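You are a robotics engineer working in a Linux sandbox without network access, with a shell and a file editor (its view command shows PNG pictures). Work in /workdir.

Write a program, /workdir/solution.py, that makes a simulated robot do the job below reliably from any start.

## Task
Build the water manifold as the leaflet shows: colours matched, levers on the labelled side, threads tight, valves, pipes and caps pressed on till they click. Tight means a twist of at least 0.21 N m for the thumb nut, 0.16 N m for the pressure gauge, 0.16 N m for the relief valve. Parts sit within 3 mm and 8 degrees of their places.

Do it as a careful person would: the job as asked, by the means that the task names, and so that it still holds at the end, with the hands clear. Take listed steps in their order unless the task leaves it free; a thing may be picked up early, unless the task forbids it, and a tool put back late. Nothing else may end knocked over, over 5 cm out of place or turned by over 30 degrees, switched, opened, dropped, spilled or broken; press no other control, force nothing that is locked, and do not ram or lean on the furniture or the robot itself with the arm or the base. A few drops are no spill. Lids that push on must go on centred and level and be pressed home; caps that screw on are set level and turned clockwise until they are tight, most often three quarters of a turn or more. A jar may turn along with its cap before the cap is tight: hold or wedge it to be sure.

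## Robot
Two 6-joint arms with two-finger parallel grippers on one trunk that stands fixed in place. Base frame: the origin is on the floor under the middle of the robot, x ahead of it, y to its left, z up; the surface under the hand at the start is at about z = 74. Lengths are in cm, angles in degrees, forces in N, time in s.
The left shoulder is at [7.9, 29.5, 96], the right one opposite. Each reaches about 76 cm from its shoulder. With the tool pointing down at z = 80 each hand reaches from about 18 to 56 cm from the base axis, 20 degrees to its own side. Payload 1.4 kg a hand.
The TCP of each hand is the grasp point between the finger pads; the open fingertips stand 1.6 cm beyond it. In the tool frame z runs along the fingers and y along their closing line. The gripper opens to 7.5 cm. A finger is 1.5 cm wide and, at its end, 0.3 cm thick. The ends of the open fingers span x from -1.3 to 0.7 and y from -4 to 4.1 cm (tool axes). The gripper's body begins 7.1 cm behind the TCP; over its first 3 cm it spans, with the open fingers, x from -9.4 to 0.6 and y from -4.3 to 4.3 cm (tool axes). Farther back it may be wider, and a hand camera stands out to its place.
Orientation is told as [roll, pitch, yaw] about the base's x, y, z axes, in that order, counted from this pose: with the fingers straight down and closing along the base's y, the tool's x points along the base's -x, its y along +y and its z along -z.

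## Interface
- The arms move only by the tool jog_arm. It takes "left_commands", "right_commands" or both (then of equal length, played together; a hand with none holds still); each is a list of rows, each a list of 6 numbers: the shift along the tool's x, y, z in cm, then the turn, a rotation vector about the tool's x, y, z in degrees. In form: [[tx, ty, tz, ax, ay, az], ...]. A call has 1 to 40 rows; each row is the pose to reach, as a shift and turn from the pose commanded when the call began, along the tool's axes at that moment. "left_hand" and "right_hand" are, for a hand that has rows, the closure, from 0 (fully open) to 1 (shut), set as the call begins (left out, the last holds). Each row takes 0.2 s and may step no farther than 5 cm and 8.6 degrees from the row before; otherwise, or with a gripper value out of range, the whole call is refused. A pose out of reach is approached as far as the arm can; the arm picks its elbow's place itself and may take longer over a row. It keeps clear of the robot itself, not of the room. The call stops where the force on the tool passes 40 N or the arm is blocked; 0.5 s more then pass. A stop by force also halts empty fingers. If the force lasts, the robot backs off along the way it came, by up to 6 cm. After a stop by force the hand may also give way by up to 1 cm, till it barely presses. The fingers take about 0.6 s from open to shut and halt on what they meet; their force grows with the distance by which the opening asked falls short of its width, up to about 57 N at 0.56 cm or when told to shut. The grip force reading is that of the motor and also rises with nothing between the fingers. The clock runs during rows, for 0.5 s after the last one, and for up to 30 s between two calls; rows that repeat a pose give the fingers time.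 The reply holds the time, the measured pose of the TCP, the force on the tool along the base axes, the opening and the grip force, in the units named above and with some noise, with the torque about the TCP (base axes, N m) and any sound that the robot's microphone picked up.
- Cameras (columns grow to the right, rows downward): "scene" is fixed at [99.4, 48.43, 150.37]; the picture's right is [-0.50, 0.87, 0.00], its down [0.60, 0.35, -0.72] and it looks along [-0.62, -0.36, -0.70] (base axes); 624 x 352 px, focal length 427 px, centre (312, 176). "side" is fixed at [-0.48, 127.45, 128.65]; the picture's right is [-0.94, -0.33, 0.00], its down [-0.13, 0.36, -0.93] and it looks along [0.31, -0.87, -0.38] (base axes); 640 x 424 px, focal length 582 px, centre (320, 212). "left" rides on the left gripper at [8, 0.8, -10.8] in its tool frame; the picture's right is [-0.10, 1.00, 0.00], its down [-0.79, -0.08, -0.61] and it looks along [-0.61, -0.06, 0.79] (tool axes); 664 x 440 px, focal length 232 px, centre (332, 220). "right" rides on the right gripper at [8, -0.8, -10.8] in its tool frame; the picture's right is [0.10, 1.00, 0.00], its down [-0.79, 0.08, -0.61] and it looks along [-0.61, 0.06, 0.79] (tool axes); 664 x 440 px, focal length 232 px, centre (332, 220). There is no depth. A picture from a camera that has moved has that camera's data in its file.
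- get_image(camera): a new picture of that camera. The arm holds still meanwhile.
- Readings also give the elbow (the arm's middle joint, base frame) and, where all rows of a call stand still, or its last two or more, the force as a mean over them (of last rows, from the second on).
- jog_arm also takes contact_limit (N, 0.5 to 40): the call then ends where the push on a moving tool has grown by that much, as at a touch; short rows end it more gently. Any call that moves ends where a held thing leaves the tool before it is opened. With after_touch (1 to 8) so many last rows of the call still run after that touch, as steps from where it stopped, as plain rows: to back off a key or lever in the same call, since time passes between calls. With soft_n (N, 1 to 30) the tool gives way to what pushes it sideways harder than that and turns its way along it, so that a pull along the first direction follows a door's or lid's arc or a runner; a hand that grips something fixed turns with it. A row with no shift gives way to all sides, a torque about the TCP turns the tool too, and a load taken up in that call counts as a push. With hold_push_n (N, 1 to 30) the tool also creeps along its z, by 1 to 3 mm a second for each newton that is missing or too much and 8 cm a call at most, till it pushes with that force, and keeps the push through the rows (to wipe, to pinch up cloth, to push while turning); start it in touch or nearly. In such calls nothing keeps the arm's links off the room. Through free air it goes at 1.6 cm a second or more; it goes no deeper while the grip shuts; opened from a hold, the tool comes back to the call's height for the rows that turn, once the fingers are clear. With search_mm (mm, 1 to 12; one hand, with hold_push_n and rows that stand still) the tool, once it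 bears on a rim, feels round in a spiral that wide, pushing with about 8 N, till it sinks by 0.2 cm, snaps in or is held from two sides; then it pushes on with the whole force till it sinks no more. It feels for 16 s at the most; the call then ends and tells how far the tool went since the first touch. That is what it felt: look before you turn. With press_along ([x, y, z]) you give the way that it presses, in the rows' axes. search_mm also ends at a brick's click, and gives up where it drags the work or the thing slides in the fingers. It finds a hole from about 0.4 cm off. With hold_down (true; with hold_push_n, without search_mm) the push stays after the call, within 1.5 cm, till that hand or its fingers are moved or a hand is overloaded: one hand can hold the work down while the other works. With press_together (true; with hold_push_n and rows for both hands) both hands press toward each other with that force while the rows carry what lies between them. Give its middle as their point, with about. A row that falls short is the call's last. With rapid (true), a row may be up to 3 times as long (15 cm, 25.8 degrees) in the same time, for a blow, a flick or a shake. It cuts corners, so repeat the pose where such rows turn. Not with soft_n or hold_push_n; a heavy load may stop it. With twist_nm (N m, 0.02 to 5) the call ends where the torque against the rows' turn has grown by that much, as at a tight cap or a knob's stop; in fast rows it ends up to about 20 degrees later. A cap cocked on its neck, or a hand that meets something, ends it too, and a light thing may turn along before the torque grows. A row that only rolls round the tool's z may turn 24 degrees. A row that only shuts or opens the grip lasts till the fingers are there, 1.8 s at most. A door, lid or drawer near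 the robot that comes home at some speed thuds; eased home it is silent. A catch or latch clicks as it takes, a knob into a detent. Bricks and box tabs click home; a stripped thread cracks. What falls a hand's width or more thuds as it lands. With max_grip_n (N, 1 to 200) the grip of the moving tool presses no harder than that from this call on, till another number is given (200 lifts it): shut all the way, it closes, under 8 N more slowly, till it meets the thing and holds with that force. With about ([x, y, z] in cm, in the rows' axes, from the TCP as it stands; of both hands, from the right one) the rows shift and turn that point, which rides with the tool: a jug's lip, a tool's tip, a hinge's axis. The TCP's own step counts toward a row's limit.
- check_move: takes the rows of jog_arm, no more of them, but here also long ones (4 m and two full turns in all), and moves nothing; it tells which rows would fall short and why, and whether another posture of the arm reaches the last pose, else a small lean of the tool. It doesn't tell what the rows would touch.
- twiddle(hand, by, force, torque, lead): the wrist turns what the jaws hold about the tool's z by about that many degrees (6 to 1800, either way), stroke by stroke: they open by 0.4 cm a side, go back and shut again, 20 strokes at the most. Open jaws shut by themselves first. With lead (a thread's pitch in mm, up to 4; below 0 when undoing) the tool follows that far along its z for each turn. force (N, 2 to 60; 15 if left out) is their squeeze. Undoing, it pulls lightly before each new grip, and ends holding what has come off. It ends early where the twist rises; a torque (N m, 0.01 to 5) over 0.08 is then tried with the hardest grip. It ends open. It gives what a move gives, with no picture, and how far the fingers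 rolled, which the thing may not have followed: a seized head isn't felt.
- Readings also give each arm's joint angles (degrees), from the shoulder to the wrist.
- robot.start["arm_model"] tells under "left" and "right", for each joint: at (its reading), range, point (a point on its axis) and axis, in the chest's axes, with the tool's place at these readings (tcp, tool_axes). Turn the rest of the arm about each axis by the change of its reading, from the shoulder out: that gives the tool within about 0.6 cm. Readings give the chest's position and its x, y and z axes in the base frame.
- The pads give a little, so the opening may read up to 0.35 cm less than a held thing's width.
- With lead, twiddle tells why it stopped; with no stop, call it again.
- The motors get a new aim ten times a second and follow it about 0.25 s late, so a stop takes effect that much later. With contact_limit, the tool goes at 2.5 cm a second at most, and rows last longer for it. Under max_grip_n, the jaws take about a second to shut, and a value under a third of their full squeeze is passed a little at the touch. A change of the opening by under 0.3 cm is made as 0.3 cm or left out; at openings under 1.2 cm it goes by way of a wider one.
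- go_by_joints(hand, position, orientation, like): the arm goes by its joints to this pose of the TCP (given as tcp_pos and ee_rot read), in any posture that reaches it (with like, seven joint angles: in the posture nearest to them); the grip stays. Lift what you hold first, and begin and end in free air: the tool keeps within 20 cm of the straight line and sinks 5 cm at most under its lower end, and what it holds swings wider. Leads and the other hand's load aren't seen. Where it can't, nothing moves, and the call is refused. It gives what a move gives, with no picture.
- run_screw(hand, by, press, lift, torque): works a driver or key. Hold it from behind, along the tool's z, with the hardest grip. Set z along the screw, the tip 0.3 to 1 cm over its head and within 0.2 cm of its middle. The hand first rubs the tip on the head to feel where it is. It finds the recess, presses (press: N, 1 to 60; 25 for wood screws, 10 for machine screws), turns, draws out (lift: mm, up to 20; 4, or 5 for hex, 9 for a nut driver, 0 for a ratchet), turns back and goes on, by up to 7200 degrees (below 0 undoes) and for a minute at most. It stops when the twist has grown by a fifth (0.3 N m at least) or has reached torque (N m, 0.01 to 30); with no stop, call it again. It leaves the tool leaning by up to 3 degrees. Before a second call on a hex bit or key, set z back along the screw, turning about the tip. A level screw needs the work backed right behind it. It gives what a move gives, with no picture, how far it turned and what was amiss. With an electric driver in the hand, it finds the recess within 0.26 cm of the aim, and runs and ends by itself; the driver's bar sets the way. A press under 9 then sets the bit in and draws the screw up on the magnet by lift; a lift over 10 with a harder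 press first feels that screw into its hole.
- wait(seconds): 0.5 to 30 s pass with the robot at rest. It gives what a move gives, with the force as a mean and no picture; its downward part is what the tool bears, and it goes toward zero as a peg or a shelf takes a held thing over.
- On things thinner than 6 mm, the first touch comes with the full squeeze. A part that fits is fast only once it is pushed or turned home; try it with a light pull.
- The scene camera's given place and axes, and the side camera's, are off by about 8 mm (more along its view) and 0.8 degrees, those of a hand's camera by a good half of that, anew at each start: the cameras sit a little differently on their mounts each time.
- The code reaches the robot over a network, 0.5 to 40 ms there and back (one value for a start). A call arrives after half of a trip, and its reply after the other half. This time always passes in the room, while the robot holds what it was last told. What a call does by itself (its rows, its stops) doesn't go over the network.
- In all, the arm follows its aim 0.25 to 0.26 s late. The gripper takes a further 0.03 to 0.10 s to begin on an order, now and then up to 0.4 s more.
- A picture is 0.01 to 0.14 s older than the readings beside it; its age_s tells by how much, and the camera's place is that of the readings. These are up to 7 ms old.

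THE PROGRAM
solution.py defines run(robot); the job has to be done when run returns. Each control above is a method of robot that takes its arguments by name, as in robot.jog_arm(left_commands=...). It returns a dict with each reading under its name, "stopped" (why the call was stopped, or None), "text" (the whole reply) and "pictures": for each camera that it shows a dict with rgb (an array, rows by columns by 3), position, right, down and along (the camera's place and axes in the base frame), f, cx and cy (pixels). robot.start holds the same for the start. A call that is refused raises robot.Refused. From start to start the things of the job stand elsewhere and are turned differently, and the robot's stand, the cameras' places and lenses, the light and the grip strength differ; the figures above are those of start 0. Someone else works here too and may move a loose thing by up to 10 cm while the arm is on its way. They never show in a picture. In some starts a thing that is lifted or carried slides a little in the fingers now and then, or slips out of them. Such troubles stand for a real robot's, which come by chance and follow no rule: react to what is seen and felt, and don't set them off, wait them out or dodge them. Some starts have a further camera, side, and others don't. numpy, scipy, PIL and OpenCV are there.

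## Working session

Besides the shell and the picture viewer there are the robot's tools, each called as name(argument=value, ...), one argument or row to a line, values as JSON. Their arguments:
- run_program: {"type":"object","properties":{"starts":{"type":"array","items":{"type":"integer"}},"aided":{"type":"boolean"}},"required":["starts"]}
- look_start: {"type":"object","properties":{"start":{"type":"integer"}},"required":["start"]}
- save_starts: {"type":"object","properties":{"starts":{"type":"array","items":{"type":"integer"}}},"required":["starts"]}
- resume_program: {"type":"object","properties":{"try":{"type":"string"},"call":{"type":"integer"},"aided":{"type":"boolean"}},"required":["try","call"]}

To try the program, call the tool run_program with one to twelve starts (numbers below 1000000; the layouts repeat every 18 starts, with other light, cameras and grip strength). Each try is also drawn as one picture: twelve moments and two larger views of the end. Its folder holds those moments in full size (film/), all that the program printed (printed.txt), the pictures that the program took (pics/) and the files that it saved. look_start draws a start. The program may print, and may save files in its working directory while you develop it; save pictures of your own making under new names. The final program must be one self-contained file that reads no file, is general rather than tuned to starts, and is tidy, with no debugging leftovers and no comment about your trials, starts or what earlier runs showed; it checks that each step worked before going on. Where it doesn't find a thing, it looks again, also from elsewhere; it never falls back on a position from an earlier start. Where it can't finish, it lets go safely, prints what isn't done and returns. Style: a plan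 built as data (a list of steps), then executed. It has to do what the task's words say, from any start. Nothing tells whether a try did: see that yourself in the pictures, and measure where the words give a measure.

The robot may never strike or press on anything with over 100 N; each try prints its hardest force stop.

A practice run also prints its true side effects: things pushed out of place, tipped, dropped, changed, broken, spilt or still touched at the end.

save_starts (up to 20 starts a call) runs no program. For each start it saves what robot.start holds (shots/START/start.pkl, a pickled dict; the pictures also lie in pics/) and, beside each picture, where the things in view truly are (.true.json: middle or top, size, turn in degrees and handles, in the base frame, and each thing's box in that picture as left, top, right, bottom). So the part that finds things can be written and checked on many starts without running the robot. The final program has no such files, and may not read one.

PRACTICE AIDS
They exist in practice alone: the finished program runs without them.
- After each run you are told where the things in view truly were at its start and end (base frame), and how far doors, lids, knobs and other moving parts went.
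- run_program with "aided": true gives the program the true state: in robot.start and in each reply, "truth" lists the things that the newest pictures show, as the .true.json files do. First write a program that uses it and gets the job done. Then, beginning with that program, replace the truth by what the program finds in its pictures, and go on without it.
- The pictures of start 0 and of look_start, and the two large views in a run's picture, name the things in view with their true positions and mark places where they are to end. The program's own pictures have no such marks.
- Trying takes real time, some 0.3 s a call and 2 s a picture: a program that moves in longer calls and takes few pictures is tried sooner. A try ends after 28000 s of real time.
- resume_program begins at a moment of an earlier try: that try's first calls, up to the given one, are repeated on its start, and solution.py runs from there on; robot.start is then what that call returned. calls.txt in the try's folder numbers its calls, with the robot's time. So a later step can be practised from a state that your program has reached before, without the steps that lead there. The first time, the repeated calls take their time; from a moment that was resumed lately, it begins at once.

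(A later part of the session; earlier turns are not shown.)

```bash
cd /workdir && cat src/40*.py src/45*.py src/50*.py
```

```text
# ---------------------------------------------------------------- arm geometry and calibration

class Chain:
    """Forward and inverse kinematics of one arm as its motors tell them."""

    JOINTS = [0, 1, 3, 4, 5, 6]
    MASSES = np.array([[0, 0, 0, 0, 0, 0, 0], [0, 0.7, 0.7, 0, 0, 0, 0], [0, 0, 0.5, 0.5, 0, 0, 0],
                       [0, 0, 0, 0, 0.45, 0, 0], [0, 0, 0, 0, 0, 0.4, 0], [0, 0, 0, 0, 0, 0.35, 0.35]])
    SHARES = np.cumsum(MASSES[::-1], 0)[::-1]

    def __init__(self, model, chest):
        def of(key):
            return np.array(model[key], float)[self.JOINTS]
        self.rest, self.limits = of("at") * DEG, of("range") * DEG
        self.points, self.axes = of("point") + chest, unit(of("axis"))
        self.tool = pose(np.array(model["tcp"]) + chest, turn(rotvec_of(np.array(model["tool_axes"]).T)))
        self.wrist = self.points[4] + self.axes[4] * (self.axes[4] @ (self.points[5] - self.points[4]))
        self.wrist_in_tool = apply(inverse(self.tool), self.wrist)

    def forward(self, joints):
        """The tool's pose, and each joint's axis and a point on it."""
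        motions = swing(about(self.axes, joints - self.rest), self.points)
        for k in range(1, 6):
            motions[..., k, :, :] = motions[..., k - 1, :, :] @ motions[..., k, :, :]
        return motions[..., 5, :, :] @ self.tool, turned(motions, self.axes), apply(motions, self.points)

    def weight_torques(self, tool, axes, points):
        moments = self.SHARES @ np.concatenate([points, tool[..., None, :3, 3]], -2)
        levers = moments - self.SHARES.sum(1)[:, None] * points
        return 0.0981 * (axes[..., 1] * levers[..., 0] - axes[..., 0] * levers[..., 1])

    def backward(self, tool):
        """Joint angles for a pose, elbow up; NaN where the arm is too short."""
        axes, points = self.axes, self.points
        pitch = axes[1]
        base = angle_about(axes[0], self.wrist - points[0], apply(tool, self.wrist_in_tool) - points[0])
        flat = swing(about(axes[0], -base), points[0]) @ tool
        change = flat[..., :3, :3] @ self.tool[:3, :3].T
        roll_axis = change @ axes[5]
        side_axis = np.cross(pitch, roll_axis) * np.sign(np.cross(pitch, axes[5]) @ axes[4])
        bend = angle_about(pitch, axes[4], side_axis)
        bent = about(pitch, bend)
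        span = apply(flat, self.wrist_in_tool) + bent @ (points[3] - self.wrist) - points[1]
        upper, lower = points[2] - points[1], points[3] - points[2]
        cosine = (dot(span, span) - upper @ upper - lower @ lower) / (2 * size(upper) * size(lower))
        elbow = np.arccos(np.where(abs(cosine) < 1, cosine, np.nan)) - angle_about(pitch, upper, lower)
        shoulder = angle_about(pitch, upper + about(pitch, elbow) @ lower, span)
        side = angle_about(bent @ axes[4], bent @ axes[5], roll_axis)
        roll = angle_about(roll_axis, bent @ axes[4], change @ axes[4])
        return wrap(self.rest + np.stack([base, shoulder, elbow, bend - shoulder - elbow, side, roll], -1))

    def margin(self, joints):
        """How far the joints stay from their limits, with 3 degrees for each cm of reach that is left."""
        upper, lower = self.points[2] - self.points[1], self.points[3] - self.points[2]
        span = upper + about(self.axes[1], joints[..., 2] - self.rest[2]) @ lower
        spare = (size(upper) + size(lower) - np.linalg.norm(span, axis=-1)) * 3 * DEG
        limits = np.minimum(joints - self.limits[:, 0], self.limits[:, 1] - joints).min(-1)
        return np.nan_to_num(np.minimum(limits, spare), nan=-1.0)


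class Calibration:
    """Where the hand camera truly is, given what the motors tell.

    The unknowns are the pose of the arm's foot, the joints' zero errors, their sag under weight and the
    camera's pose on the last link. They are fitted to the views of the mounting plate.
    """

    PRIOR = np.r_[0, -0.9 * DEG, 0, 0, 0, 0, np.zeros(4), np.array([0.05, 0.08, 0.45, 1.0]) * DEG, np.zeros(6)]
    SPREAD = np.r_[np.array([0.3, 0.4, 8.0]) * DEG, 6.0, 6.0, 0.5, np.array([0.9, 0.9, 2.5, 2.5]) * DEG,
                   np.array([0.04, 0.08, 0.2, 0.4]) * DEG, np.array([0.6, 0.6, 4.0]) * DEG, 0.6, 0.6, 0.6]
    JITTER = np.array([0.09, 0.03, 0.03, 0.04, 0.04, 0.04]) * DEG
    PLAY = 0.11 * DEG

    def __init__(self, chain):
        self.chain, self.values, self.views = chain, self.PRIOR.copy(), []
        self.covariance = np.diag(self.SPREAD ** 2)

    @property
    def foot(self):
        """The rigid motion from the told pose of the arm's foot to the true one."""
        return pose(self.values[3:6]) @ swing(turn(self.values[:3]), self.chain.points[0])

    def arm_error(self, joints, slack=0.0):
        """The rigid motion from the told pose of the last link to the true one."""
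        values = self.values
        told, axes, points = self.chain.forward(joints)
        bent = joints + np.r_[slack, values[6:10], 0]
        bent[..., 1:5] += self.chain.weight_torques(told, axes, points)[..., 1:5] * values[10:14]
        return self.foot @ self.chain.forward(bent)[0] @ inverse(told)

    def mount_error(self, told_lens):
        """The camera's true pose in the told axes of the tool."""
        return nudged(told_lens, self.values[14:])

    def camera(self, joints, slack, told_tool, told_lens):
        return self.arm_error(joints, slack) @ told_tool @ self.mount_error(told_lens)

    def sensitivity(self, joints, camera):
        """The camera's twist for each unknown, and the covariance that the joints' play adds."""
        tool, axes, points = self.chain.forward(joints)
        at, none = camera[:3, 3], np.zeros((3, 3))
        by_joint = np.c_[axes, np.cross(axes, at - points)]
        weights = self.chain.weight_torques(tool, axes, points)[1:5, None]
        rows = np.vstack([np.c_[np.eye(3), np.cross(np.eye(3), at - points[0])], np.c_[none, np.eye(3)],
                          by_joint[1:5], by_joint[1:5] * weights,
                          np.c_[tool[:3, :3].T, none], np.c_[none, tool[:3, :3].T]])
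        play = by_joint.T @ np.diag(self.JITTER ** 2) @ by_joint
        return rows.T, play + np.diag([0.03 * DEG] * 3 + [0.02] * 3) ** 2

    def uncertainty(self, joints, camera):
        slopes, play = self.sensitivity(joints, camera)
        return slopes @ self.covariance @ slopes.T + play

    def learn(self, told, camera, information):
        """Adds a measured camera pose and fits the unknowns anew."""
        slopes, play = self.sensitivity(told[0], camera)
        weight = np.linalg.inv(np.linalg.inv(information + 1e-3 * np.eye(6)) + play)
        self.views.append((told, camera, slopes, weight))
        for _ in range(3):
            normal = np.diag(self.SPREAD ** -2.0)
            pull = normal @ (self.PRIOR - self.values)
            for view, seen, slopes, weight in self.views:
                miss = twist_between(self.camera(*view), seen)
                trust = 1.0 if seen is camera and _ == 0 else 1 / (1 + miss @ weight @ miss / 40)
                normal = normal + trust * slopes.T @ weight @ slopes
                pull = pull + trust * slopes.T @ weight @ miss
            self.covariance = np.linalg.inv(normal)
            self.values = self.values + self.covariance @ pull


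# ---------------------------------------------------------------- what stands on the table

@dataclass(eq=False)
class Part:
    kind: Kind
    frame: np.ndarray
    fitted: bool = False

    @property
    def centre(self):
        return apply(self.frame, self.kind.middle)

    @property
    def body(self):
        return self.kind.solids, self.frame


class Obstacles:
    """The table and some (solids, pose) pairs, ready for tests of clearance."""

    def __init__(self, bodies):
        self.planes, self.boxes = [], []
        for solids, frame in bodies:
            for solid in solids:
                corners = apply(frame, solid.corners)
                self.planes.append(solid.planes @ inverse(frame))
                self.boxes.append([corners.min(0), corners.max(0)])
        self.boxes = np.array(self.boxes).reshape(-1, 2, 3)

    def gap(self, spheres, enough=1.5):
        """The least distance from some balls to any obstacle, up to what is enough."""
        centres, radii = spheres[:, :3], spheres[:, 3]
        least = min(enough, (centres[:, 2] - radii).min() - TABLE)
        low, high = centres - (radii + enough)[:, None], centres + (radii + enough)[:, None]
        for k in np.flatnonzero((self.boxes[:, 0] < high.max(0)).all(1) & (self.boxes[:, 1] > low.min(0)).all(1)):
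            near = np.flatnonzero(low[:, 2] < self.boxes[k, 1, 2])
            near = near[(low[near] < self.boxes[k, 1]).all(1) & (high[near] > self.boxes[k, 0]).all(1)]
            if len(near):
                planes = self.planes[k]
                least = min(least, ((centres[near] @ planes[:, :3].T + planes[:, 3]).max(1) - radii[near]).min())
        return least


def placed(frames, spheres):
    """Balls given in a frame's axes, for one frame or for many."""
    frames = frames.reshape(-1, 4, 4)
    centres = spheres[:, :3] @ frames[:, :3, :3].swapaxes(1, 2) + frames[:, None, :3, 3]
    return np.c_[centres.reshape(-1, 3), np.tile(spheres[:, 3], len(frames))]


class Scene:
    """All that is known to stand on the table."""

    def __init__(self):
        self.plate, self.trunk, self.trays, self.parts = None, np.eye(4), {}, []
        self.unknown = [([box(WOOD, (0, 90), (-80, 80), (TABLE, TABLE + 8))], np.eye(4))]
        self.leaflet = []

    def fixtures(self):
        found = [] if self.plate is None else [(PLATE + STUDS, self.plate)]
        return found + self.leaflet + [(TRAY + PEGS[side], frame) for side, frame in self.trays.items()]

    def bodies(self, *skip):
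        return [part.body for part in self.parts if part not in skip]

    def obstacles(self, *skip):
        return Obstacles([(TRUNK, self.trunk), *self.unknown, *self.fixtures(), *self.bodies(*skip)])

    def floor(self, places):
        """The height of what a loose thing would stand on."""
        height = np.full(places.shape[:-1], TABLE)
        stands = [(self.plate, PLATE_WIDTH, PLATE_LENGTH, PLATE_TOP),
                  *[(frame, TRAY_LENGTH, TRAY_WIDTH, TRAY_FLOOR) for frame in self.trays.values()]]
        for frame, length, width, top in stands:
            local = (places[..., :2] - frame[:2, 3]) @ frame[:2, :2]
            height[(abs(local) < [length / 2, width / 2]).all(-1)] = TABLE + top
        return height


# ---------------------------------------------------------------- moving and looking with one arm

CLEAR = 1.3


class Arm:
    """One arm with its hand camera. Poses are true ones unless they are called told."""

    def __init__(self, robot, side, scene):
        self.robot, self.side, self.sign, self.scene = robot, side, 1 if side == "left" else -1, scene
        self.chain = Chain(robot.start["arm_model"][side], np.array(robot.start["chest position"]))
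        self.calibration = Calibration(self.chain)
        self.joints, self.slack, self.held, self.hold = None, 0.0, None, np.eye(4)
        self.take(robot.wait(seconds=1))
        self.command = self.told
        picture = robot.get_image(camera=side)["pictures"][side]
        self.told_lens = inverse(self.told) @ self.told_camera(picture)
        self.lens = self.told_lens
        self.palette = None

    @staticmethod
    def told_camera(picture):
        axes = np.c_[picture["right"], picture["down"], picture["along"]]
        return pose(picture["position"], turn(rotvec_of(axes)))

    def take(self, reply):
        def reading(name):
            return np.array(reply[f"{self.side}_{name}"], float)
        rotation = Rotation.from_euler("xyz", reading("ee_rot"), degrees=True).as_matrix()
        self.told = pose(reading("tcp_pos"), rotation @ TOOL_DOWN)
        joints, rough = self.chain.backward(self.told), reading("joint angles")[Chain.JOINTS] * DEG
        if not abs(joints - rough).max() < DEG:
            joints = rough
        if self.joints is not None:
            self.slack = float(np.clip(self.slack - joints[0] + self.joints[0], -Calibration.PLAY, Calibration.PLAY))
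        self.joints, self.width, self.force = joints, float(reading("width")), reading("ft_force")
        return reply

    @property
    def tool(self):
        return self.calibration.camera(self.joints, self.slack, self.told, self.told_lens) @ inverse(self.lens)

    @property
    def link_to_tool(self):
        return self.calibration.mount_error(self.told_lens) @ inverse(self.lens)

    def tool_at(self, joints):
        return self.calibration.arm_error(joints) @ self.chain.forward(joints)[0] @ self.link_to_tool

    def solve(self, tool):
        """The joints that put the tool at a true pose, or at each of many; NaN where it is out of reach."""
        link = tool @ inverse(self.link_to_tool)
        joints = self.chain.backward(inverse(self.calibration.arm_error(self.joints)) @ link)
        for _ in range(3):
            joints = self.chain.backward(inverse(self.calibration.arm_error(joints)) @ link)
        return joints

    def margin(self, tool):
        return self.chain.margin(self.solve(tool))

    def reach(self, tool):
        joints = self.solve(tool)
        if self.chain.margin(joints) < 0:
            raise Trouble(f"the {self.side} arm cannot reach {tool[:3, 3].round(1)}")
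        return joints

    def balls_at(self, joints, width):
        """Balls that cover the hand, the wrist and the forearm."""
        points = self.chain.forward(joints)[2].reshape(-1, 6, 3)
        limb = np.vstack([points[:, 4], *[points[:, 3] * (1 - s) + points[:, 2] * s for s in (0, 0.25, 0.5)]])
        return np.vstack([placed(self.tool_at(joints), hand_balls(width)), balls(limb, 5.5)])

    def gap_at(self, joints, obstacles, width=None):
        spheres = self.balls_at(joints, self.width if width is None else width)
        if self.held:
            spheres = np.vstack([spheres, placed(self.tool_at(joints) @ self.hold, balls(self.held.kind.skin, 0))])
        return obstacles.gap(spheres)

    def play(self, poses, width=None, **options):
        """Runs through told poses, one a row. Gives the last reply."""
        for first in range(0, len(poses), 40):
            batch = poses[first:first + 40]
            steps = [inverse(self.command) @ told for told in batch]
            rows = [[*map(float, step[:3, 3]), *map(float, rotvec_of(step[:3, :3]) / DEG)] for step in steps]
            if width is not None:
                options[f"{self.side}_hand"] = float(np.clip(1 - width / OPEN, 0, 1))
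            reply = self.take(self.robot.jog_arm(**{f"{self.side}_commands": rows}, **options))
            self.command = pose(batch[-1][:3, 3], turn(rotvec_of(batch[-1][:3, :3])))
            if "out of reach" in reply["text"] and not reply["stopped"]:
                reply["stopped"] = "a row fell short"
            if reply["stopped"] or "hold_push_n" in options or "soft_n" in options:
                self.command = self.told
                break
        return reply

    def sweep(self, start, goal, stride, twist):
        """Joint angles from one posture to another, in steps no longer than these."""
        count = int(abs(goal - start).max() / twist) + 1
        while True:
            joints = np.linspace(start, goal, count + 1)
            tools = self.chain.forward(joints)[0]
            turns = np.linalg.norm(rotvec_of(tools[1:, :3, :3] @ tools[:-1, :3, :3].swapaxes(1, 2)), axis=1)
            worst = max(turns.max() / twist, np.linalg.norm(np.diff(tools[:, :3, 3], axis=0), axis=1).max() / stride)
            if worst <= 1:
                return joints[1:]
            count = int(count * worst) + 1

    def route(self, goal, width):
        """Postures that lead to a posture through free air."""
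        obstacles, start = self.scene.obstacles(self.held), self.joints
        need = min(CLEAR, self.gap_at(start, obstacles, width) - 0.1, self.gap_at(goal, obstacles, width) - 0.1)

        def free(a, b):
            return self.gap_at(self.sweep(a, b, 1.5, 6 * DEG), obstacles, width) >= need

        def escapes(end):
            tool = self.tool_at(end)
            inwards = unit((self.chain.points[0] - tool[:3, 3]) * [1, 1, 0])
            lifts = [Z * up + inwards * back for up in (4, 8, 13, 18) for back in (0, 3, 8)]
            raised = [joints for joints in self.solve(shifted(tool, lifts)) if self.chain.margin(joints) > 0]
            return [end] + [joints for joints in raised if free(end, joints)]

        if free(start, goal):
            return [goal]
        pairs = sorted(((a, b) for a in escapes(start) for b in escapes(goal)),
                       key=lambda pair: size(pair[0] - start) + size(pair[1] - goal))
        for a, b in pairs[::1 + len(pairs) // 30]:
            if free(a, b):
                return [a, b, goal]
        high = np.array([0, 0, 105, 60, 90, 0]) * DEG
        for a, b in pairs[::-1 - len(pairs) // 10]:
            way = [a, np.r_[a[0], high[1:5], a[5]], np.r_[b[0], high[1:5], b[5]], b]
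            if all(map(free, way, way[1:])):
                return way + [goal]
        raise Trouble(f"the {self.side} arm finds no free way")

    def travel(self, tool, width=None):
        """Goes to a pose through free air."""
        if not abs(self.chain.backward(self.command) - self.joints).max() < 10 * DEG:
            self.play(self.path(self.told, 2.0))
        way = [self.chain.backward(self.command)]
        way += self.route(self.reach(tool), self.width if width is None else max(width, self.width))
        joints = np.vstack([[*self.sweep(a, b, 3.0, 7.5 * DEG), b] for a, b in zip(way, way[1:]) if size(a - b) > 0])
        poses = self.chain.forward(joints)[0]
        for first in range(0, len(poses), 22):
            self.expect_free(self.play(poses[first:first + 22], width))

    def path(self, goal, step):
        twist = twist_between(self.command, goal)
        count = int(max(size(twist[3:]) / step, size(twist[:3]) / (6 * DEG))) + 1
        return nudged(self.command, twist * np.linspace(0, 1, count + 1)[1:, None])

    def line(self, tool, step=2.0, width=None, **options):
        """Goes straight to a pose."""
        return self.play(self.path(self.chain.forward(self.reach(tool))[0], step), width, **options)

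    def shift(self, by, step=2.0, width=None, **options):
        return self.play(self.path(shifted(self.command, by), step), width, **options)

    def expect_free(self, reply):
        if reply["stopped"]:
            raise Trouble(f"the {self.side} arm was stopped: {reply['stopped']}")

    def settle(self, tool, within=0.06, height=0.15, rounds=14):
        """Nudges the soft arm till it rests at a pose."""
        for _ in range(rounds):
            miss = twist_between(self.tool, tool)
            if size(miss[3:5]) < within and abs(miss[5]) < height and size(miss[:3]) < 0.8 * DEG:
                return True
            miss[3:] *= min(1.0, 1.0 / (size(miss[3:]) + 1e-9))
            miss[:3] *= min(0.6, 3 * DEG / (size(miss[:3]) + 1e-9))
            self.play([nudged(self.command, 0.8 * miss)])
        return False

    def look(self):
        self.take(self.robot.wait(seconds=0.5))
        picture = self.robot.get_image(camera=self.side)["pictures"][self.side]
        told = (self.joints, self.slack, self.told_camera(picture) @ inverse(self.told_lens), self.told_lens)
        hand = [(solids, inverse(self.lens) @ frame) for solids, frame in hand_bodies(self.width)]
        camera = self.calibration.camera(*told)
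        if self.palette is None:
            self.palette = Palette(wood_colour([Shot(picture, camera, None, hand)]))
        return Shot(picture, camera, self.palette, hand, told)

    def aimed(self, target, distance, yaw, pitch, roll=0.0, drop=-25 * DEG):
        """Tool poses from which the camera shows a point some angle below the picture's middle."""
        cameras = tool_pose((0, 0, 0), yaw, pitch, roll) @ self.lens
        rays = turned(cameras, [0, math.sin(drop), math.cos(drop)])
        cameras[..., :3, 3] = target - rays * np.asarray(distance)[..., None]
        return cameras @ inverse(self.lens), rays

    def first_free(self, tools, costs):
        """The cheapest of some poses that is in reach and clear of everything."""
        joints, obstacles = self.solve(tools), self.scene.obstacles(self.held)
        order = np.argsort(costs + 0.1 * np.linalg.norm(joints - self.joints, axis=1))
        for k in order[self.chain.margin(joints)[order] > 4 * DEG][:600]:
            if self.gap_at(joints[k], obstacles) >= 1.5:
                return tools[k]
        raise Trouble(f"the {self.side} arm finds no place to look from")

    def look_at(self, target, distance, along=-Z):
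        """Takes a picture of a point from about this far and in about this direction."""
        yaw, pitch, roll, far = combinations(np.arange(-135, 136, 15) * DEG, np.arange(-45, 21, 10) * DEG,
                                             np.arange(-30, 31, 15) * DEG, distance * np.array([0.85, 1, 1.2, 1.5]))
        tools, rays = self.aimed(target, far, yaw, pitch, roll)
        hidden = np.isfinite(cast([(TRUNK, self.scene.trunk)], target + 2 * Z, -rays)[0])
        costs = angle_between(rays, along) + abs(far / distance - 1) + 0.3 * abs(roll) + 5 * hidden
        self.travel(self.first_free(tools, costs))
        return self.look()
```

```bash
cd /workdir && cat src/60*.py src/70*.py
```

```text
# ---------------------------------------------------------------- calibration on the fingers and the plate

def table_map(shot, image, height, origin, shape, cell):
    """An image's values on a level grid; rows run along x, columns along y. Unseen cells are NaN."""
    xs, ys = np.meshgrid(*(origin[k] + cell * np.arange(shape[k]) for k in (0, 1)), indexing="ij")
    points = np.dstack([xs, ys, np.full(shape, height)])
    return np.where(shot.shows(points), shot.sample(image, shot.project(points)), np.nan)


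def search_plate(shot):
    """The plate's rough pose from one picture, or None."""
    origin, cell = np.array([10.0, -50.0]), 0.5
    grey = np.nan_to_num(table_map(shot, shot.odds(GREY), TABLE + PLATE_TOP, origin, (120, 200), cell) - 0.5)
    xs, ys = np.meshgrid(*[cell * np.arange(-42, 43)] * 2, indexing="ij")
    best = (0.3, None)
    for yaw in np.arange(-90, 90, 3) * DEG:
        across, along = xs * math.cos(yaw) + ys * math.sin(yaw), ys * math.cos(yaw) - xs * math.sin(yaw)
        out = np.maximum(abs(across) - PLATE_WIDTH / 2, abs(along) - PLATE_LENGTH / 2)
        kernel = (out < 0) / (out < 0).sum() - ((out > 0) & (out < 2)) / ((out > 0) & (out < 2)).sum()
        score = cv2.filter2D(grey, -1, kernel, borderType=cv2.BORDER_CONSTANT)
        if score.max() > best[0]:
            cells = np.array(np.unravel_index(score.argmax(), score.shape))
            best = (score.max(), pose([*(origin + cell * cells), TABLE], turn(yaw * Z)))
    return best[1]


def sight_plate(arm, shot, plate, others=(), guess=None):
    """Corrects a picture's pose by the plate's edges. Gives the fit, or None if they are not where they should be."""
    spread = arm.calibration.uncertainty(shot.told[0], shot.camera)
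    doubt = 4 * math.sqrt(np.trace(spread[:3, :3]) + np.trace(spread[3:, 3:]) / 400) * shot.focal
    reaches = [reach for reach in (25, 16, 10, 6) if reach < doubt] + [6, 4, 2.5, 1.5]
    spread = carried(4 * spread, shot.origin, plate[:3, 3])
    fit = refine([shot], PLATE, plate if guess is None else guess, spread, others, reaches, spacing=5)
    if fit.hits < 30 or fit.share < 0.5:
        return None
    change = carried(np.linalg.inv(fit.information + 1e-3 * np.eye(6)), fit.frame[:3, 3], shot.origin)
    shot.camera = plate @ inverse(fit.frame) @ shot.camera
    fit.information = np.linalg.inv(change)
    return fit


def sight_fingers(arm, shots):
    """Finds the camera's true place on the hand from the outline of the open fingers."""
    solids = [Solid(apply(frame, solid.corners), BLACK)
              for _, frame in hand_bodies(arm.width)[:2] for solid in FINGER[:2]]
    hilts = [(FINGER[2:], frame) for _, frame in hand_bodies(arm.width)[:2]]
    views = [copy.copy(shot) for shot in shots]
    for view in views:
        view.camera, view.hand = arm.told_lens, []
    _, pixels, normals, _, _ = outline(views[0], solids, np.eye(4), hilts, 2.0)
    tips = apply(np.eye(4), views[0].at_height(pixels, 0.0))[:, 0] > -6
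    shifts = np.c_[tuple(combinations(range(-24, 25), range(-24, 25)))][:, None]
    score = 0
    for view in views:
        light = np.log(cv2.GaussianBlur(view.rgb[..., 0].astype(np.float32), (0, 0), 1) + 10)
        outer, inner = (view.sample(light, (pixels + side * normals)[tips] + shifts) for side in (2, -2))
        score = score + np.clip(outer - inner, -0.2, 0.6).mean(1)
    shift = arm.told_lens[:3, :2] @ shifts[score.argmax(), 0] * size(arm.told_lens[:3, 3]) / views[0].focal
    spread = carried(spreads(0.3, 0.3, 0.4, 0.4), arm.told_lens[:3, 3], np.zeros(3))
    fit = refine(views, solids, pose(shift), spread, hilts, (8, 6, 4, 2.5, 1.5))
    if fit.share < 0.4:
        raise Trouble(f"the {arm.side} camera does not show its fingers clearly")
    arm.lens = inverse(fit.frame) @ arm.told_lens
    return fit


def plate_information(shot, plate, rim):
    """About how much these points of the plate's rim would tell of the camera's pose."""
    pixels = shot.project(rim)
    ends = abs(apply(inverse(plate), rim)[:, 1]) > PLATE_LENGTH / 2 - 0.1
    slopes = []
    for axis, use in ((plate[:3, 1], np.ones(len(rim), bool)), (plate[:3, 0], ends)):
        normals = unit((shot.project(rim + 0.1 * axis) - pixels) @ [[0, -1], [1, 0]])
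        slopes.append(edge_misses(pose(shot.origin), shot, (rim - shot.origin)[use], pixels[use], normals[use])[1])
    slopes = np.vstack(slopes)
    return 4 * slopes.T @ slopes


def telling_view(arm, plate, shot, random):
    """The pose, among many that show the plate well, that adds most to the arm's calibration."""
    count = 1500
    targets = apply(plate, np.c_[random.uniform(-4, 4, count), random.uniform(-10, 10, count), np.zeros(count)])
    tools, rays = arm.aimed(targets, random.uniform(19, 30, count), random.uniform(-100, 100, count) * DEG,
                            random.uniform(-40, 15, count) * DEG, random.uniform(-30, 30, count) * DEG, -20 * DEG)
    joints = arm.solve(tools)
    rim = apply(plate, [(x * PLATE_WIDTH / 2, y * PLATE_LENGTH / 2, PLATE_TOP)
                        for x in (-1, 1) for y in np.linspace(-1, 1, 8)])
    view, costs = copy.copy(shot), np.full(count, 50.0)
    for k in np.flatnonzero((arm.chain.margin(joints) > 4 * DEG) & (rays[:, 2] < -0.8))[:150]:
        view.camera = tools[k] @ arm.lens
        seen = view.shows(rim)
        if seen.sum() >= 11 and seen[[0, 7, 8, 15]].sum() >= 3:
            spread = arm.calibration.uncertainty(joints[k], view.camera)
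            gain = spread @ plate_information(view, plate, rim[seen])
            costs[k] = -np.linalg.slogdet(np.eye(6) + gain)[1]
    return arm.first_free(tools, costs)


def calibrate(arm, scene, views=9):
    """Looks at the plate from many postures till the arm knows where its camera and fingers are."""
    random, shots = np.random.default_rng(0), []
    for x, y, yaw in [(27, 12, -10), (24, 20, 0), (30, 0, -20), (32, 25, -30), (22, 5, 10)]:
        arm.travel(tool_pose((x, y * arm.sign, 96), yaw * arm.sign * DEG, -10 * DEG))
        shots.append(arm.look())
        guess = search_plate(shots[-1])
        fit = None if guess is None else refine(shots[-1:], PLATE, guess, spreads(3, 3, 2, 1.5), (), (16, 10, 6, 3), 5)
        if fit and fit.share > 0.5:
            break
    else:
        raise Trouble("the mounting plate is nowhere to be seen")
    if scene.plate is None:
        scene.plate = pose([*fit.frame[:2, 3], TABLE], about(Z, heading(fit.frame)))
        scene.leaflet = [([Solid([(12 + 0.4 * z + depth, y, z) for z in (0, 30) for y in (-28, 28) for depth in (0, 25)],
                                 WHITE)], scene.plate)]
    for _ in range(2 * views):
        shot = shots[-1]
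        fit = sight_plate(arm, shot, scene.plate, guess=search_plate(shot) if len(arm.calibration.views) < 3 else None)
        if fit:
            arm.calibration.learn(shot.told, shot.camera, fit.information)
            scene.trunk = arm.calibration.foot
        if len(arm.calibration.views) >= views:
            return sight_fingers(arm, shots)
        arm.travel(telling_view(arm, scene.plate, shot, random))
        shots.append(arm.look())
    raise Trouble(f"the {arm.side} camera could not be calibrated on the plate")


def place_trunk(arms, scene):
    """Puts the robot's own body into the scene, between the two arms' feet."""
    told = np.array([arm.chain.points[0] for arm in arms])
    true = np.array([apply(arm.calibration.foot, arm.chain.points[0]) for arm in arms])
    rotation = about(Z, angle_about(Z, told[0] - told[1], true[0] - true[1]))
    scene.trunk = pose((true.mean(0) - rotation @ told.mean(0)) * [1, 1, 0], rotation)


def park(arm):
    arm.travel(arm.calibration.foot @ tool_pose((27, 42 * arm.sign, 98), 20 * arm.sign * DEG), OPEN)


# ---------------------------------------------------------------- keeping track of the table

def well_shown(shot, scene, places):
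    """Which places of the table a picture shows from near enough and from above."""
    towards = places - shot.origin
    distance = np.linalg.norm(towards, axis=1)
    good = shot.shows(places) & shot.shows(places + 4 * Z) & (distance < 36) & (towards[:, 2] < -0.62 * distance)
    blocked = cast([(TRUNK, scene.trunk), *scene.leaflet], shot.origin, unit(towards[good] + 2 * Z))[0]
    good[good] = blocked > distance[good]
    return good


def scan(arm, scene, places, random, times=2, most=9):
    """Takes pictures till nearly all places have been shown so many times."""
    needs, shots = np.full(len(places), float(times)), []
    view = copy.copy(arm.look())
    while len(shots) < most and needs.sum() > 0.015 * len(places):
        count = 1200
        targets = random.choice(places, count, p=needs / needs.sum())
        tools, _ = arm.aimed(targets, random.uniform(22, 30, count), random.uniform(-110, 110, count) * DEG,
                             random.uniform(-40, 20, count) * DEG, random.uniform(-25, 25, count) * DEG)
        gains = np.zeros(count)
        for k in np.flatnonzero((arm.margin(tools) > 4 * DEG) & (tools[:, 2, 3] > TABLE + 11))[:160]:
            view.camera = tools[k] @ arm.lens
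            gains[k] = needs ** 2 @ well_shown(view, scene, places)
        if gains.max() < 0.01 * len(places):
            break
        arm.travel(arm.first_free(tools, -10 * gains / gains.max()), OPEN)
        shots.append(arm.look())
        needs = np.maximum(needs - well_shown(shots[-1], scene, places), 0)
    return shots


def table_places(scene):
    """Places on the table, all round the plate, at which loose parts may lie."""
    places = apply(scene.plate, np.c_[tuple(combinations(np.arange(-22, 19, 2.0), np.arange(-56, 57, 2.0), [0]))])
    behind = scene.leaflet[0][0][0].distance(apply(inverse(scene.plate), places + Z)) < 0
    return places[~behind & (apply(inverse(scene.trunk), places)[:, 0] > 14)]


def search_tray(shots, scene, side):
    """The pose of the tray on one side of the plate, from the shade along its rim; None if there is none."""
    cell, shape = 0.25, (220, 240)
    origin = scene.plate[:2, 3] + [-30, 35 * side - 30]
    ridges = []
    for shot in shots:
        light = np.log(cv2.GaussianBlur(shot.rgb[..., 0].astype(np.float32), (0, 0), 0.8) + 10)
        flat = table_map(shot, light, TABLE + 0.6, origin, shape, cell)
        ridges.append([np.clip(ndimage.uniform_filter1d(np.nan_to_num(flat), 9, axis) - flat, 0, 0.15)
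                       + 0 * ndimage.correlate1d(flat, np.ones(9), axis) for axis in (0, 1)])
    ridges = np.nansum(ridges, 0) / (np.isfinite(ridges).sum(0) + 0.5)
    xs, ys = np.meshgrid(*[cell * np.arange(-72, 73)] * 2, indexing="ij")
    best = (0.025, None)
    for yaw in heading(scene.plate) + np.arange(-12, 12.5, 1.5) * DEG:
        across = abs(xs * math.cos(yaw) + ys * math.sin(yaw)) - TRAY_LENGTH / 2 + 0.25
        along = abs(ys * math.cos(yaw) - xs * math.sin(yaw)) - TRAY_WIDTH / 2 + 0.25
        kernels = [np.exp(-(a / 0.45) ** 2) * (b < 0) for a, b in ((across, along), (along, across))]
        score = sum(cv2.filter2D(ridge, -1, kernel / kernel.sum() / 2, borderType=cv2.BORDER_CONSTANT)
                    for ridge, kernel in zip(ridges, kernels))
        if score.max() > best[0]:
            cells = np.array(np.unravel_index(score.argmax(), score.shape))
            best = (score.max(), pose([*(origin + cell * cells), TABLE], about(Z, yaw)))
    return best[1]


# ---------------------------------------------------------------- choosing arms, grasps and stops on the way

SPINS = pose(rotation=about(Z, -15 * DEG * np.arange(24)))
LOWEST = hand_balls(4.0)[ConvexHull(hand_balls(4.0)[:, :3]).vertices]


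@dataclass(eq=False)
class Grasp:
    """A pose of the tool in a part's axes, with the opening on the part and the one that clears it."""
    frame: np.ndarray
    width: float
    span: float
    lean: float
    cost: float


@functools.cache
def grasps_of(kind):
    """The grasps in which nothing but the finger pads touches the part."""
    found = []
    for grip in kind.grips:
        for spin, lean in zip(*combinations(np.array(grip.turns) * DEG, np.arange(-grip.lean, grip.lean + 1, 5) * DEG)):
            frame = tool_pose((0, 0, grip.height), spin, lean)
            sideways = frame[:3, 1] * np.sign(frame[0, 1]) * grip.offset
            frame = shifted(frame, sideways - frame[:3, 2] * (FINGERTIP - grip.depth) - frame[:3, 0] * PAD_MIDDLE)
            points = apply(frame, hand_balls(grip.width + 0.12)[:, :3])
            if min(solid.distance(points).min() for solid in kind.solids) > 0:
                span = 2 * abs(apply(inverse(frame), kind.skin)[:, 1]).max()
                found.append(Grasp(frame, grip.width, grip.width if kind is BAR else span, abs(lean), grip.cost))
    return found


def stances(kind, frame):
    """All poses in which a part looks the same as in this one."""
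    return frame[..., None, :, :] @ (SPINS[:1] if kind.keyed else SPINS)


def reach_costs(arm, tools, rise):
    """What it costs the arm to stand at each pose and above it; infinite where it cannot."""
    costs = np.full(tools.shape[:-2], np.inf)
    lowest = (tools[..., 2, :3] @ LOWEST[:, :3].T - LOWEST[:, 3]).min(-1) + tools[..., 2, 3]
    likely = (lowest > TABLE + 0.1) & (abs(tools[..., 2, 1]) < 0.2) & (tools[..., 2, 2] < 0.2)
    if likely.any():
        tools = tools[likely]
        joints = arm.solve(tools)
        margin = np.minimum(arm.chain.margin(joints), arm.margin(shifted(tools, rise * Z)))
        costs[likely] = np.where(margin > 3.5 * DEG, 2 * np.exp(-margin / (5 * DEG))
                                 + np.arccos(-tools[:, 2, 2].clip(-1, 1)) ** 2 + 6 * abs(tools[:, 2, 1])
                                 + 0.08 * np.nan_to_num(joints[:, 5]) ** 2, np.inf)
    return costs


def room(arm, tool, width, obstacles, rise):
    """The hand's least gap at a pose and on the way straight up from it, floors aside; below zero if it touches."""
    spheres = arm.balls_at(arm.solve(tool), width)
    if obstacles.gap(spheres) < 0.08:
        return -1.0
    return obstacles.gap(np.vstack([spheres + [0, 0, up, 0] for up in np.arange(0.7, rise + 0.7, 0.8)]), 1.0)


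@dataclass
class Carry:
    """One carry of a part. The poses are the part's, turned as the grasp needs it."""
    arm: Arm
    grasp: Grasp
    start: np.ndarray
    end: np.ndarray
    final: bool


def free_stops(scene, part):
    """Poses on the bare table between the robot and the plate in which a part may be set down."""
    spots = apply(scene.plate, np.c_[tuple(combinations([-18, -14.5, -11], np.arange(-15, 16, 5), [0]))])
    obstacles, kind = scene.obstacles(part), part.kind
    spots = [spot for spot in spots if obstacles.gap(balls([spot + Z * (kind.reach + 1.5)], kind.reach)) > 1.4]
    rests = [rest for rest in kind.rests if kind not in PIPES.values() or rest[2, 2] < 0.5]
    frames = [pose(rotation=about(Z, yaw * DEG)) @ rest for rest in rests
              for yaw in (range(0, 360, 20) if kind.keyed or abs(rest[2, 2]) < 0.99 else [0])]
    return [shifted(frame, spot) for spot in spots for frame in frames]


def plan_carry(arms, scene, part, goal, rise, stroke, shunned):
    """The first carry on the cheapest way that brings a part to its goal, by way of stops on the table if need be.

    The hand must be able to rise by so much from the goal, and to turn by so many spins there.
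    """
    kind, obstacles = part.kind, scene.obstacles(part)
    grasps = grasps_of(kind)
    frames, extra = np.array([grasp.frame for grasp in grasps]), np.array([grasp.cost for grasp in grasps])

    def priced(poses, height):
        tools = stances(kind, np.array(poses))[:, None] @ frames[:, None]
        return np.stack([reach_costs(arm, tools, height) + extra[:, None] / 2 for arm in arms], 1)

    poses, costs = [part.frame, goal], np.vstack([priced([part.frame], 5.0), priced([goal], rise)])
    costs[1] = np.mean([np.roll(costs[1], -k, -1) for k in range(stroke + 1)], 0) * 2
    for arm, tool in shunned:
        tools = stances(kind, part.frame) @ frames[:, None]
        costs[0, arms.index(arm)] += 3 * (np.einsum("...ij,ij", tools[..., :3, :3], tool[:3, :3]) > 2.8)
    checked = set()

    def holds(node, side, grasp):
        entry = (node, side, grasp, costs[node, side, grasp].argmin())
        if entry in checked:
            return True
        checked.add(entry)
        tools = stances(kind, poses[node])[(entry[3] + np.arange(stroke + 1 if node == 1 else 1)) % 24] @ frames[grasp]
        gap = min(room(arms[side], tool, grasps[grasp].span + (0.5 if node == 1 else 0.9), obstacles,
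                       rise if node == 1 and k == 0 else 5.0 if node != 1 else 0.5) for k, tool in enumerate(tools))
        costs[entry] += np.inf if gap < (0.08 if node == 1 else 0.2) else 2 * (1 - gap) ** 2
        return gap >= 1

    for hops, limit in ((1, 5.0), (3, np.inf)):
        if hops > 1 and kind is not BAR:
            poses += free_stops(scene, part)
            costs = np.vstack([costs, *[priced(poses[k:k + 20], 5.0) for k in range(2, len(poses), 20)]])
        least = costs.min(-1).reshape(len(poses), -1)
        while True:
            total, way = cheapest_way(least, hops)
            if not total < limit:
                break
            entries = [(node, *divmod(link, len(grasps))) for a, link, b in way for node in (a, b)]
            if all([holds(*entry) for entry in entries]):
                (_, side, grasp), (node, _, _) = entries[:2]
                start, end = (stances(kind, poses[k])[costs[k, side, grasp].argmin()] for k in (0, node))
                return Carry(arms[side], grasps[grasp], start, end, node == 1)
            for node, side, grasp in entries:
                least[node, side * len(grasps) + grasp] = costs[node, side, grasp].min()
    raise Trouble(f"no arm can bring the {kind.name} to its place")


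def cheapest_way(costs, hops):
    """The cheapest chain of (place, grasp, place) from place 0 to place 1, given each grasp's cost at each place."""
    reached, trail, best = np.r_[0.0, np.full(len(costs) - 1, np.inf)], [], (np.inf, [])
    for _ in range(hops):
        taken = reached[:, None] + costs
        put = taken.min(0) + costs
        trail.append((taken.argmin(0), put.argmin(1)))
        reached = put.min(1)
        if reached[1] < best[0]:
            way, node = [], 1
            for sources, links in trail[::-1]:
                way.insert(0, (sources[links[node]], links[node], node))
                node = way[0][0]
            best = (reached[1], way)
        reached[:2] = np.inf
        reached += 3.0
    return best
```

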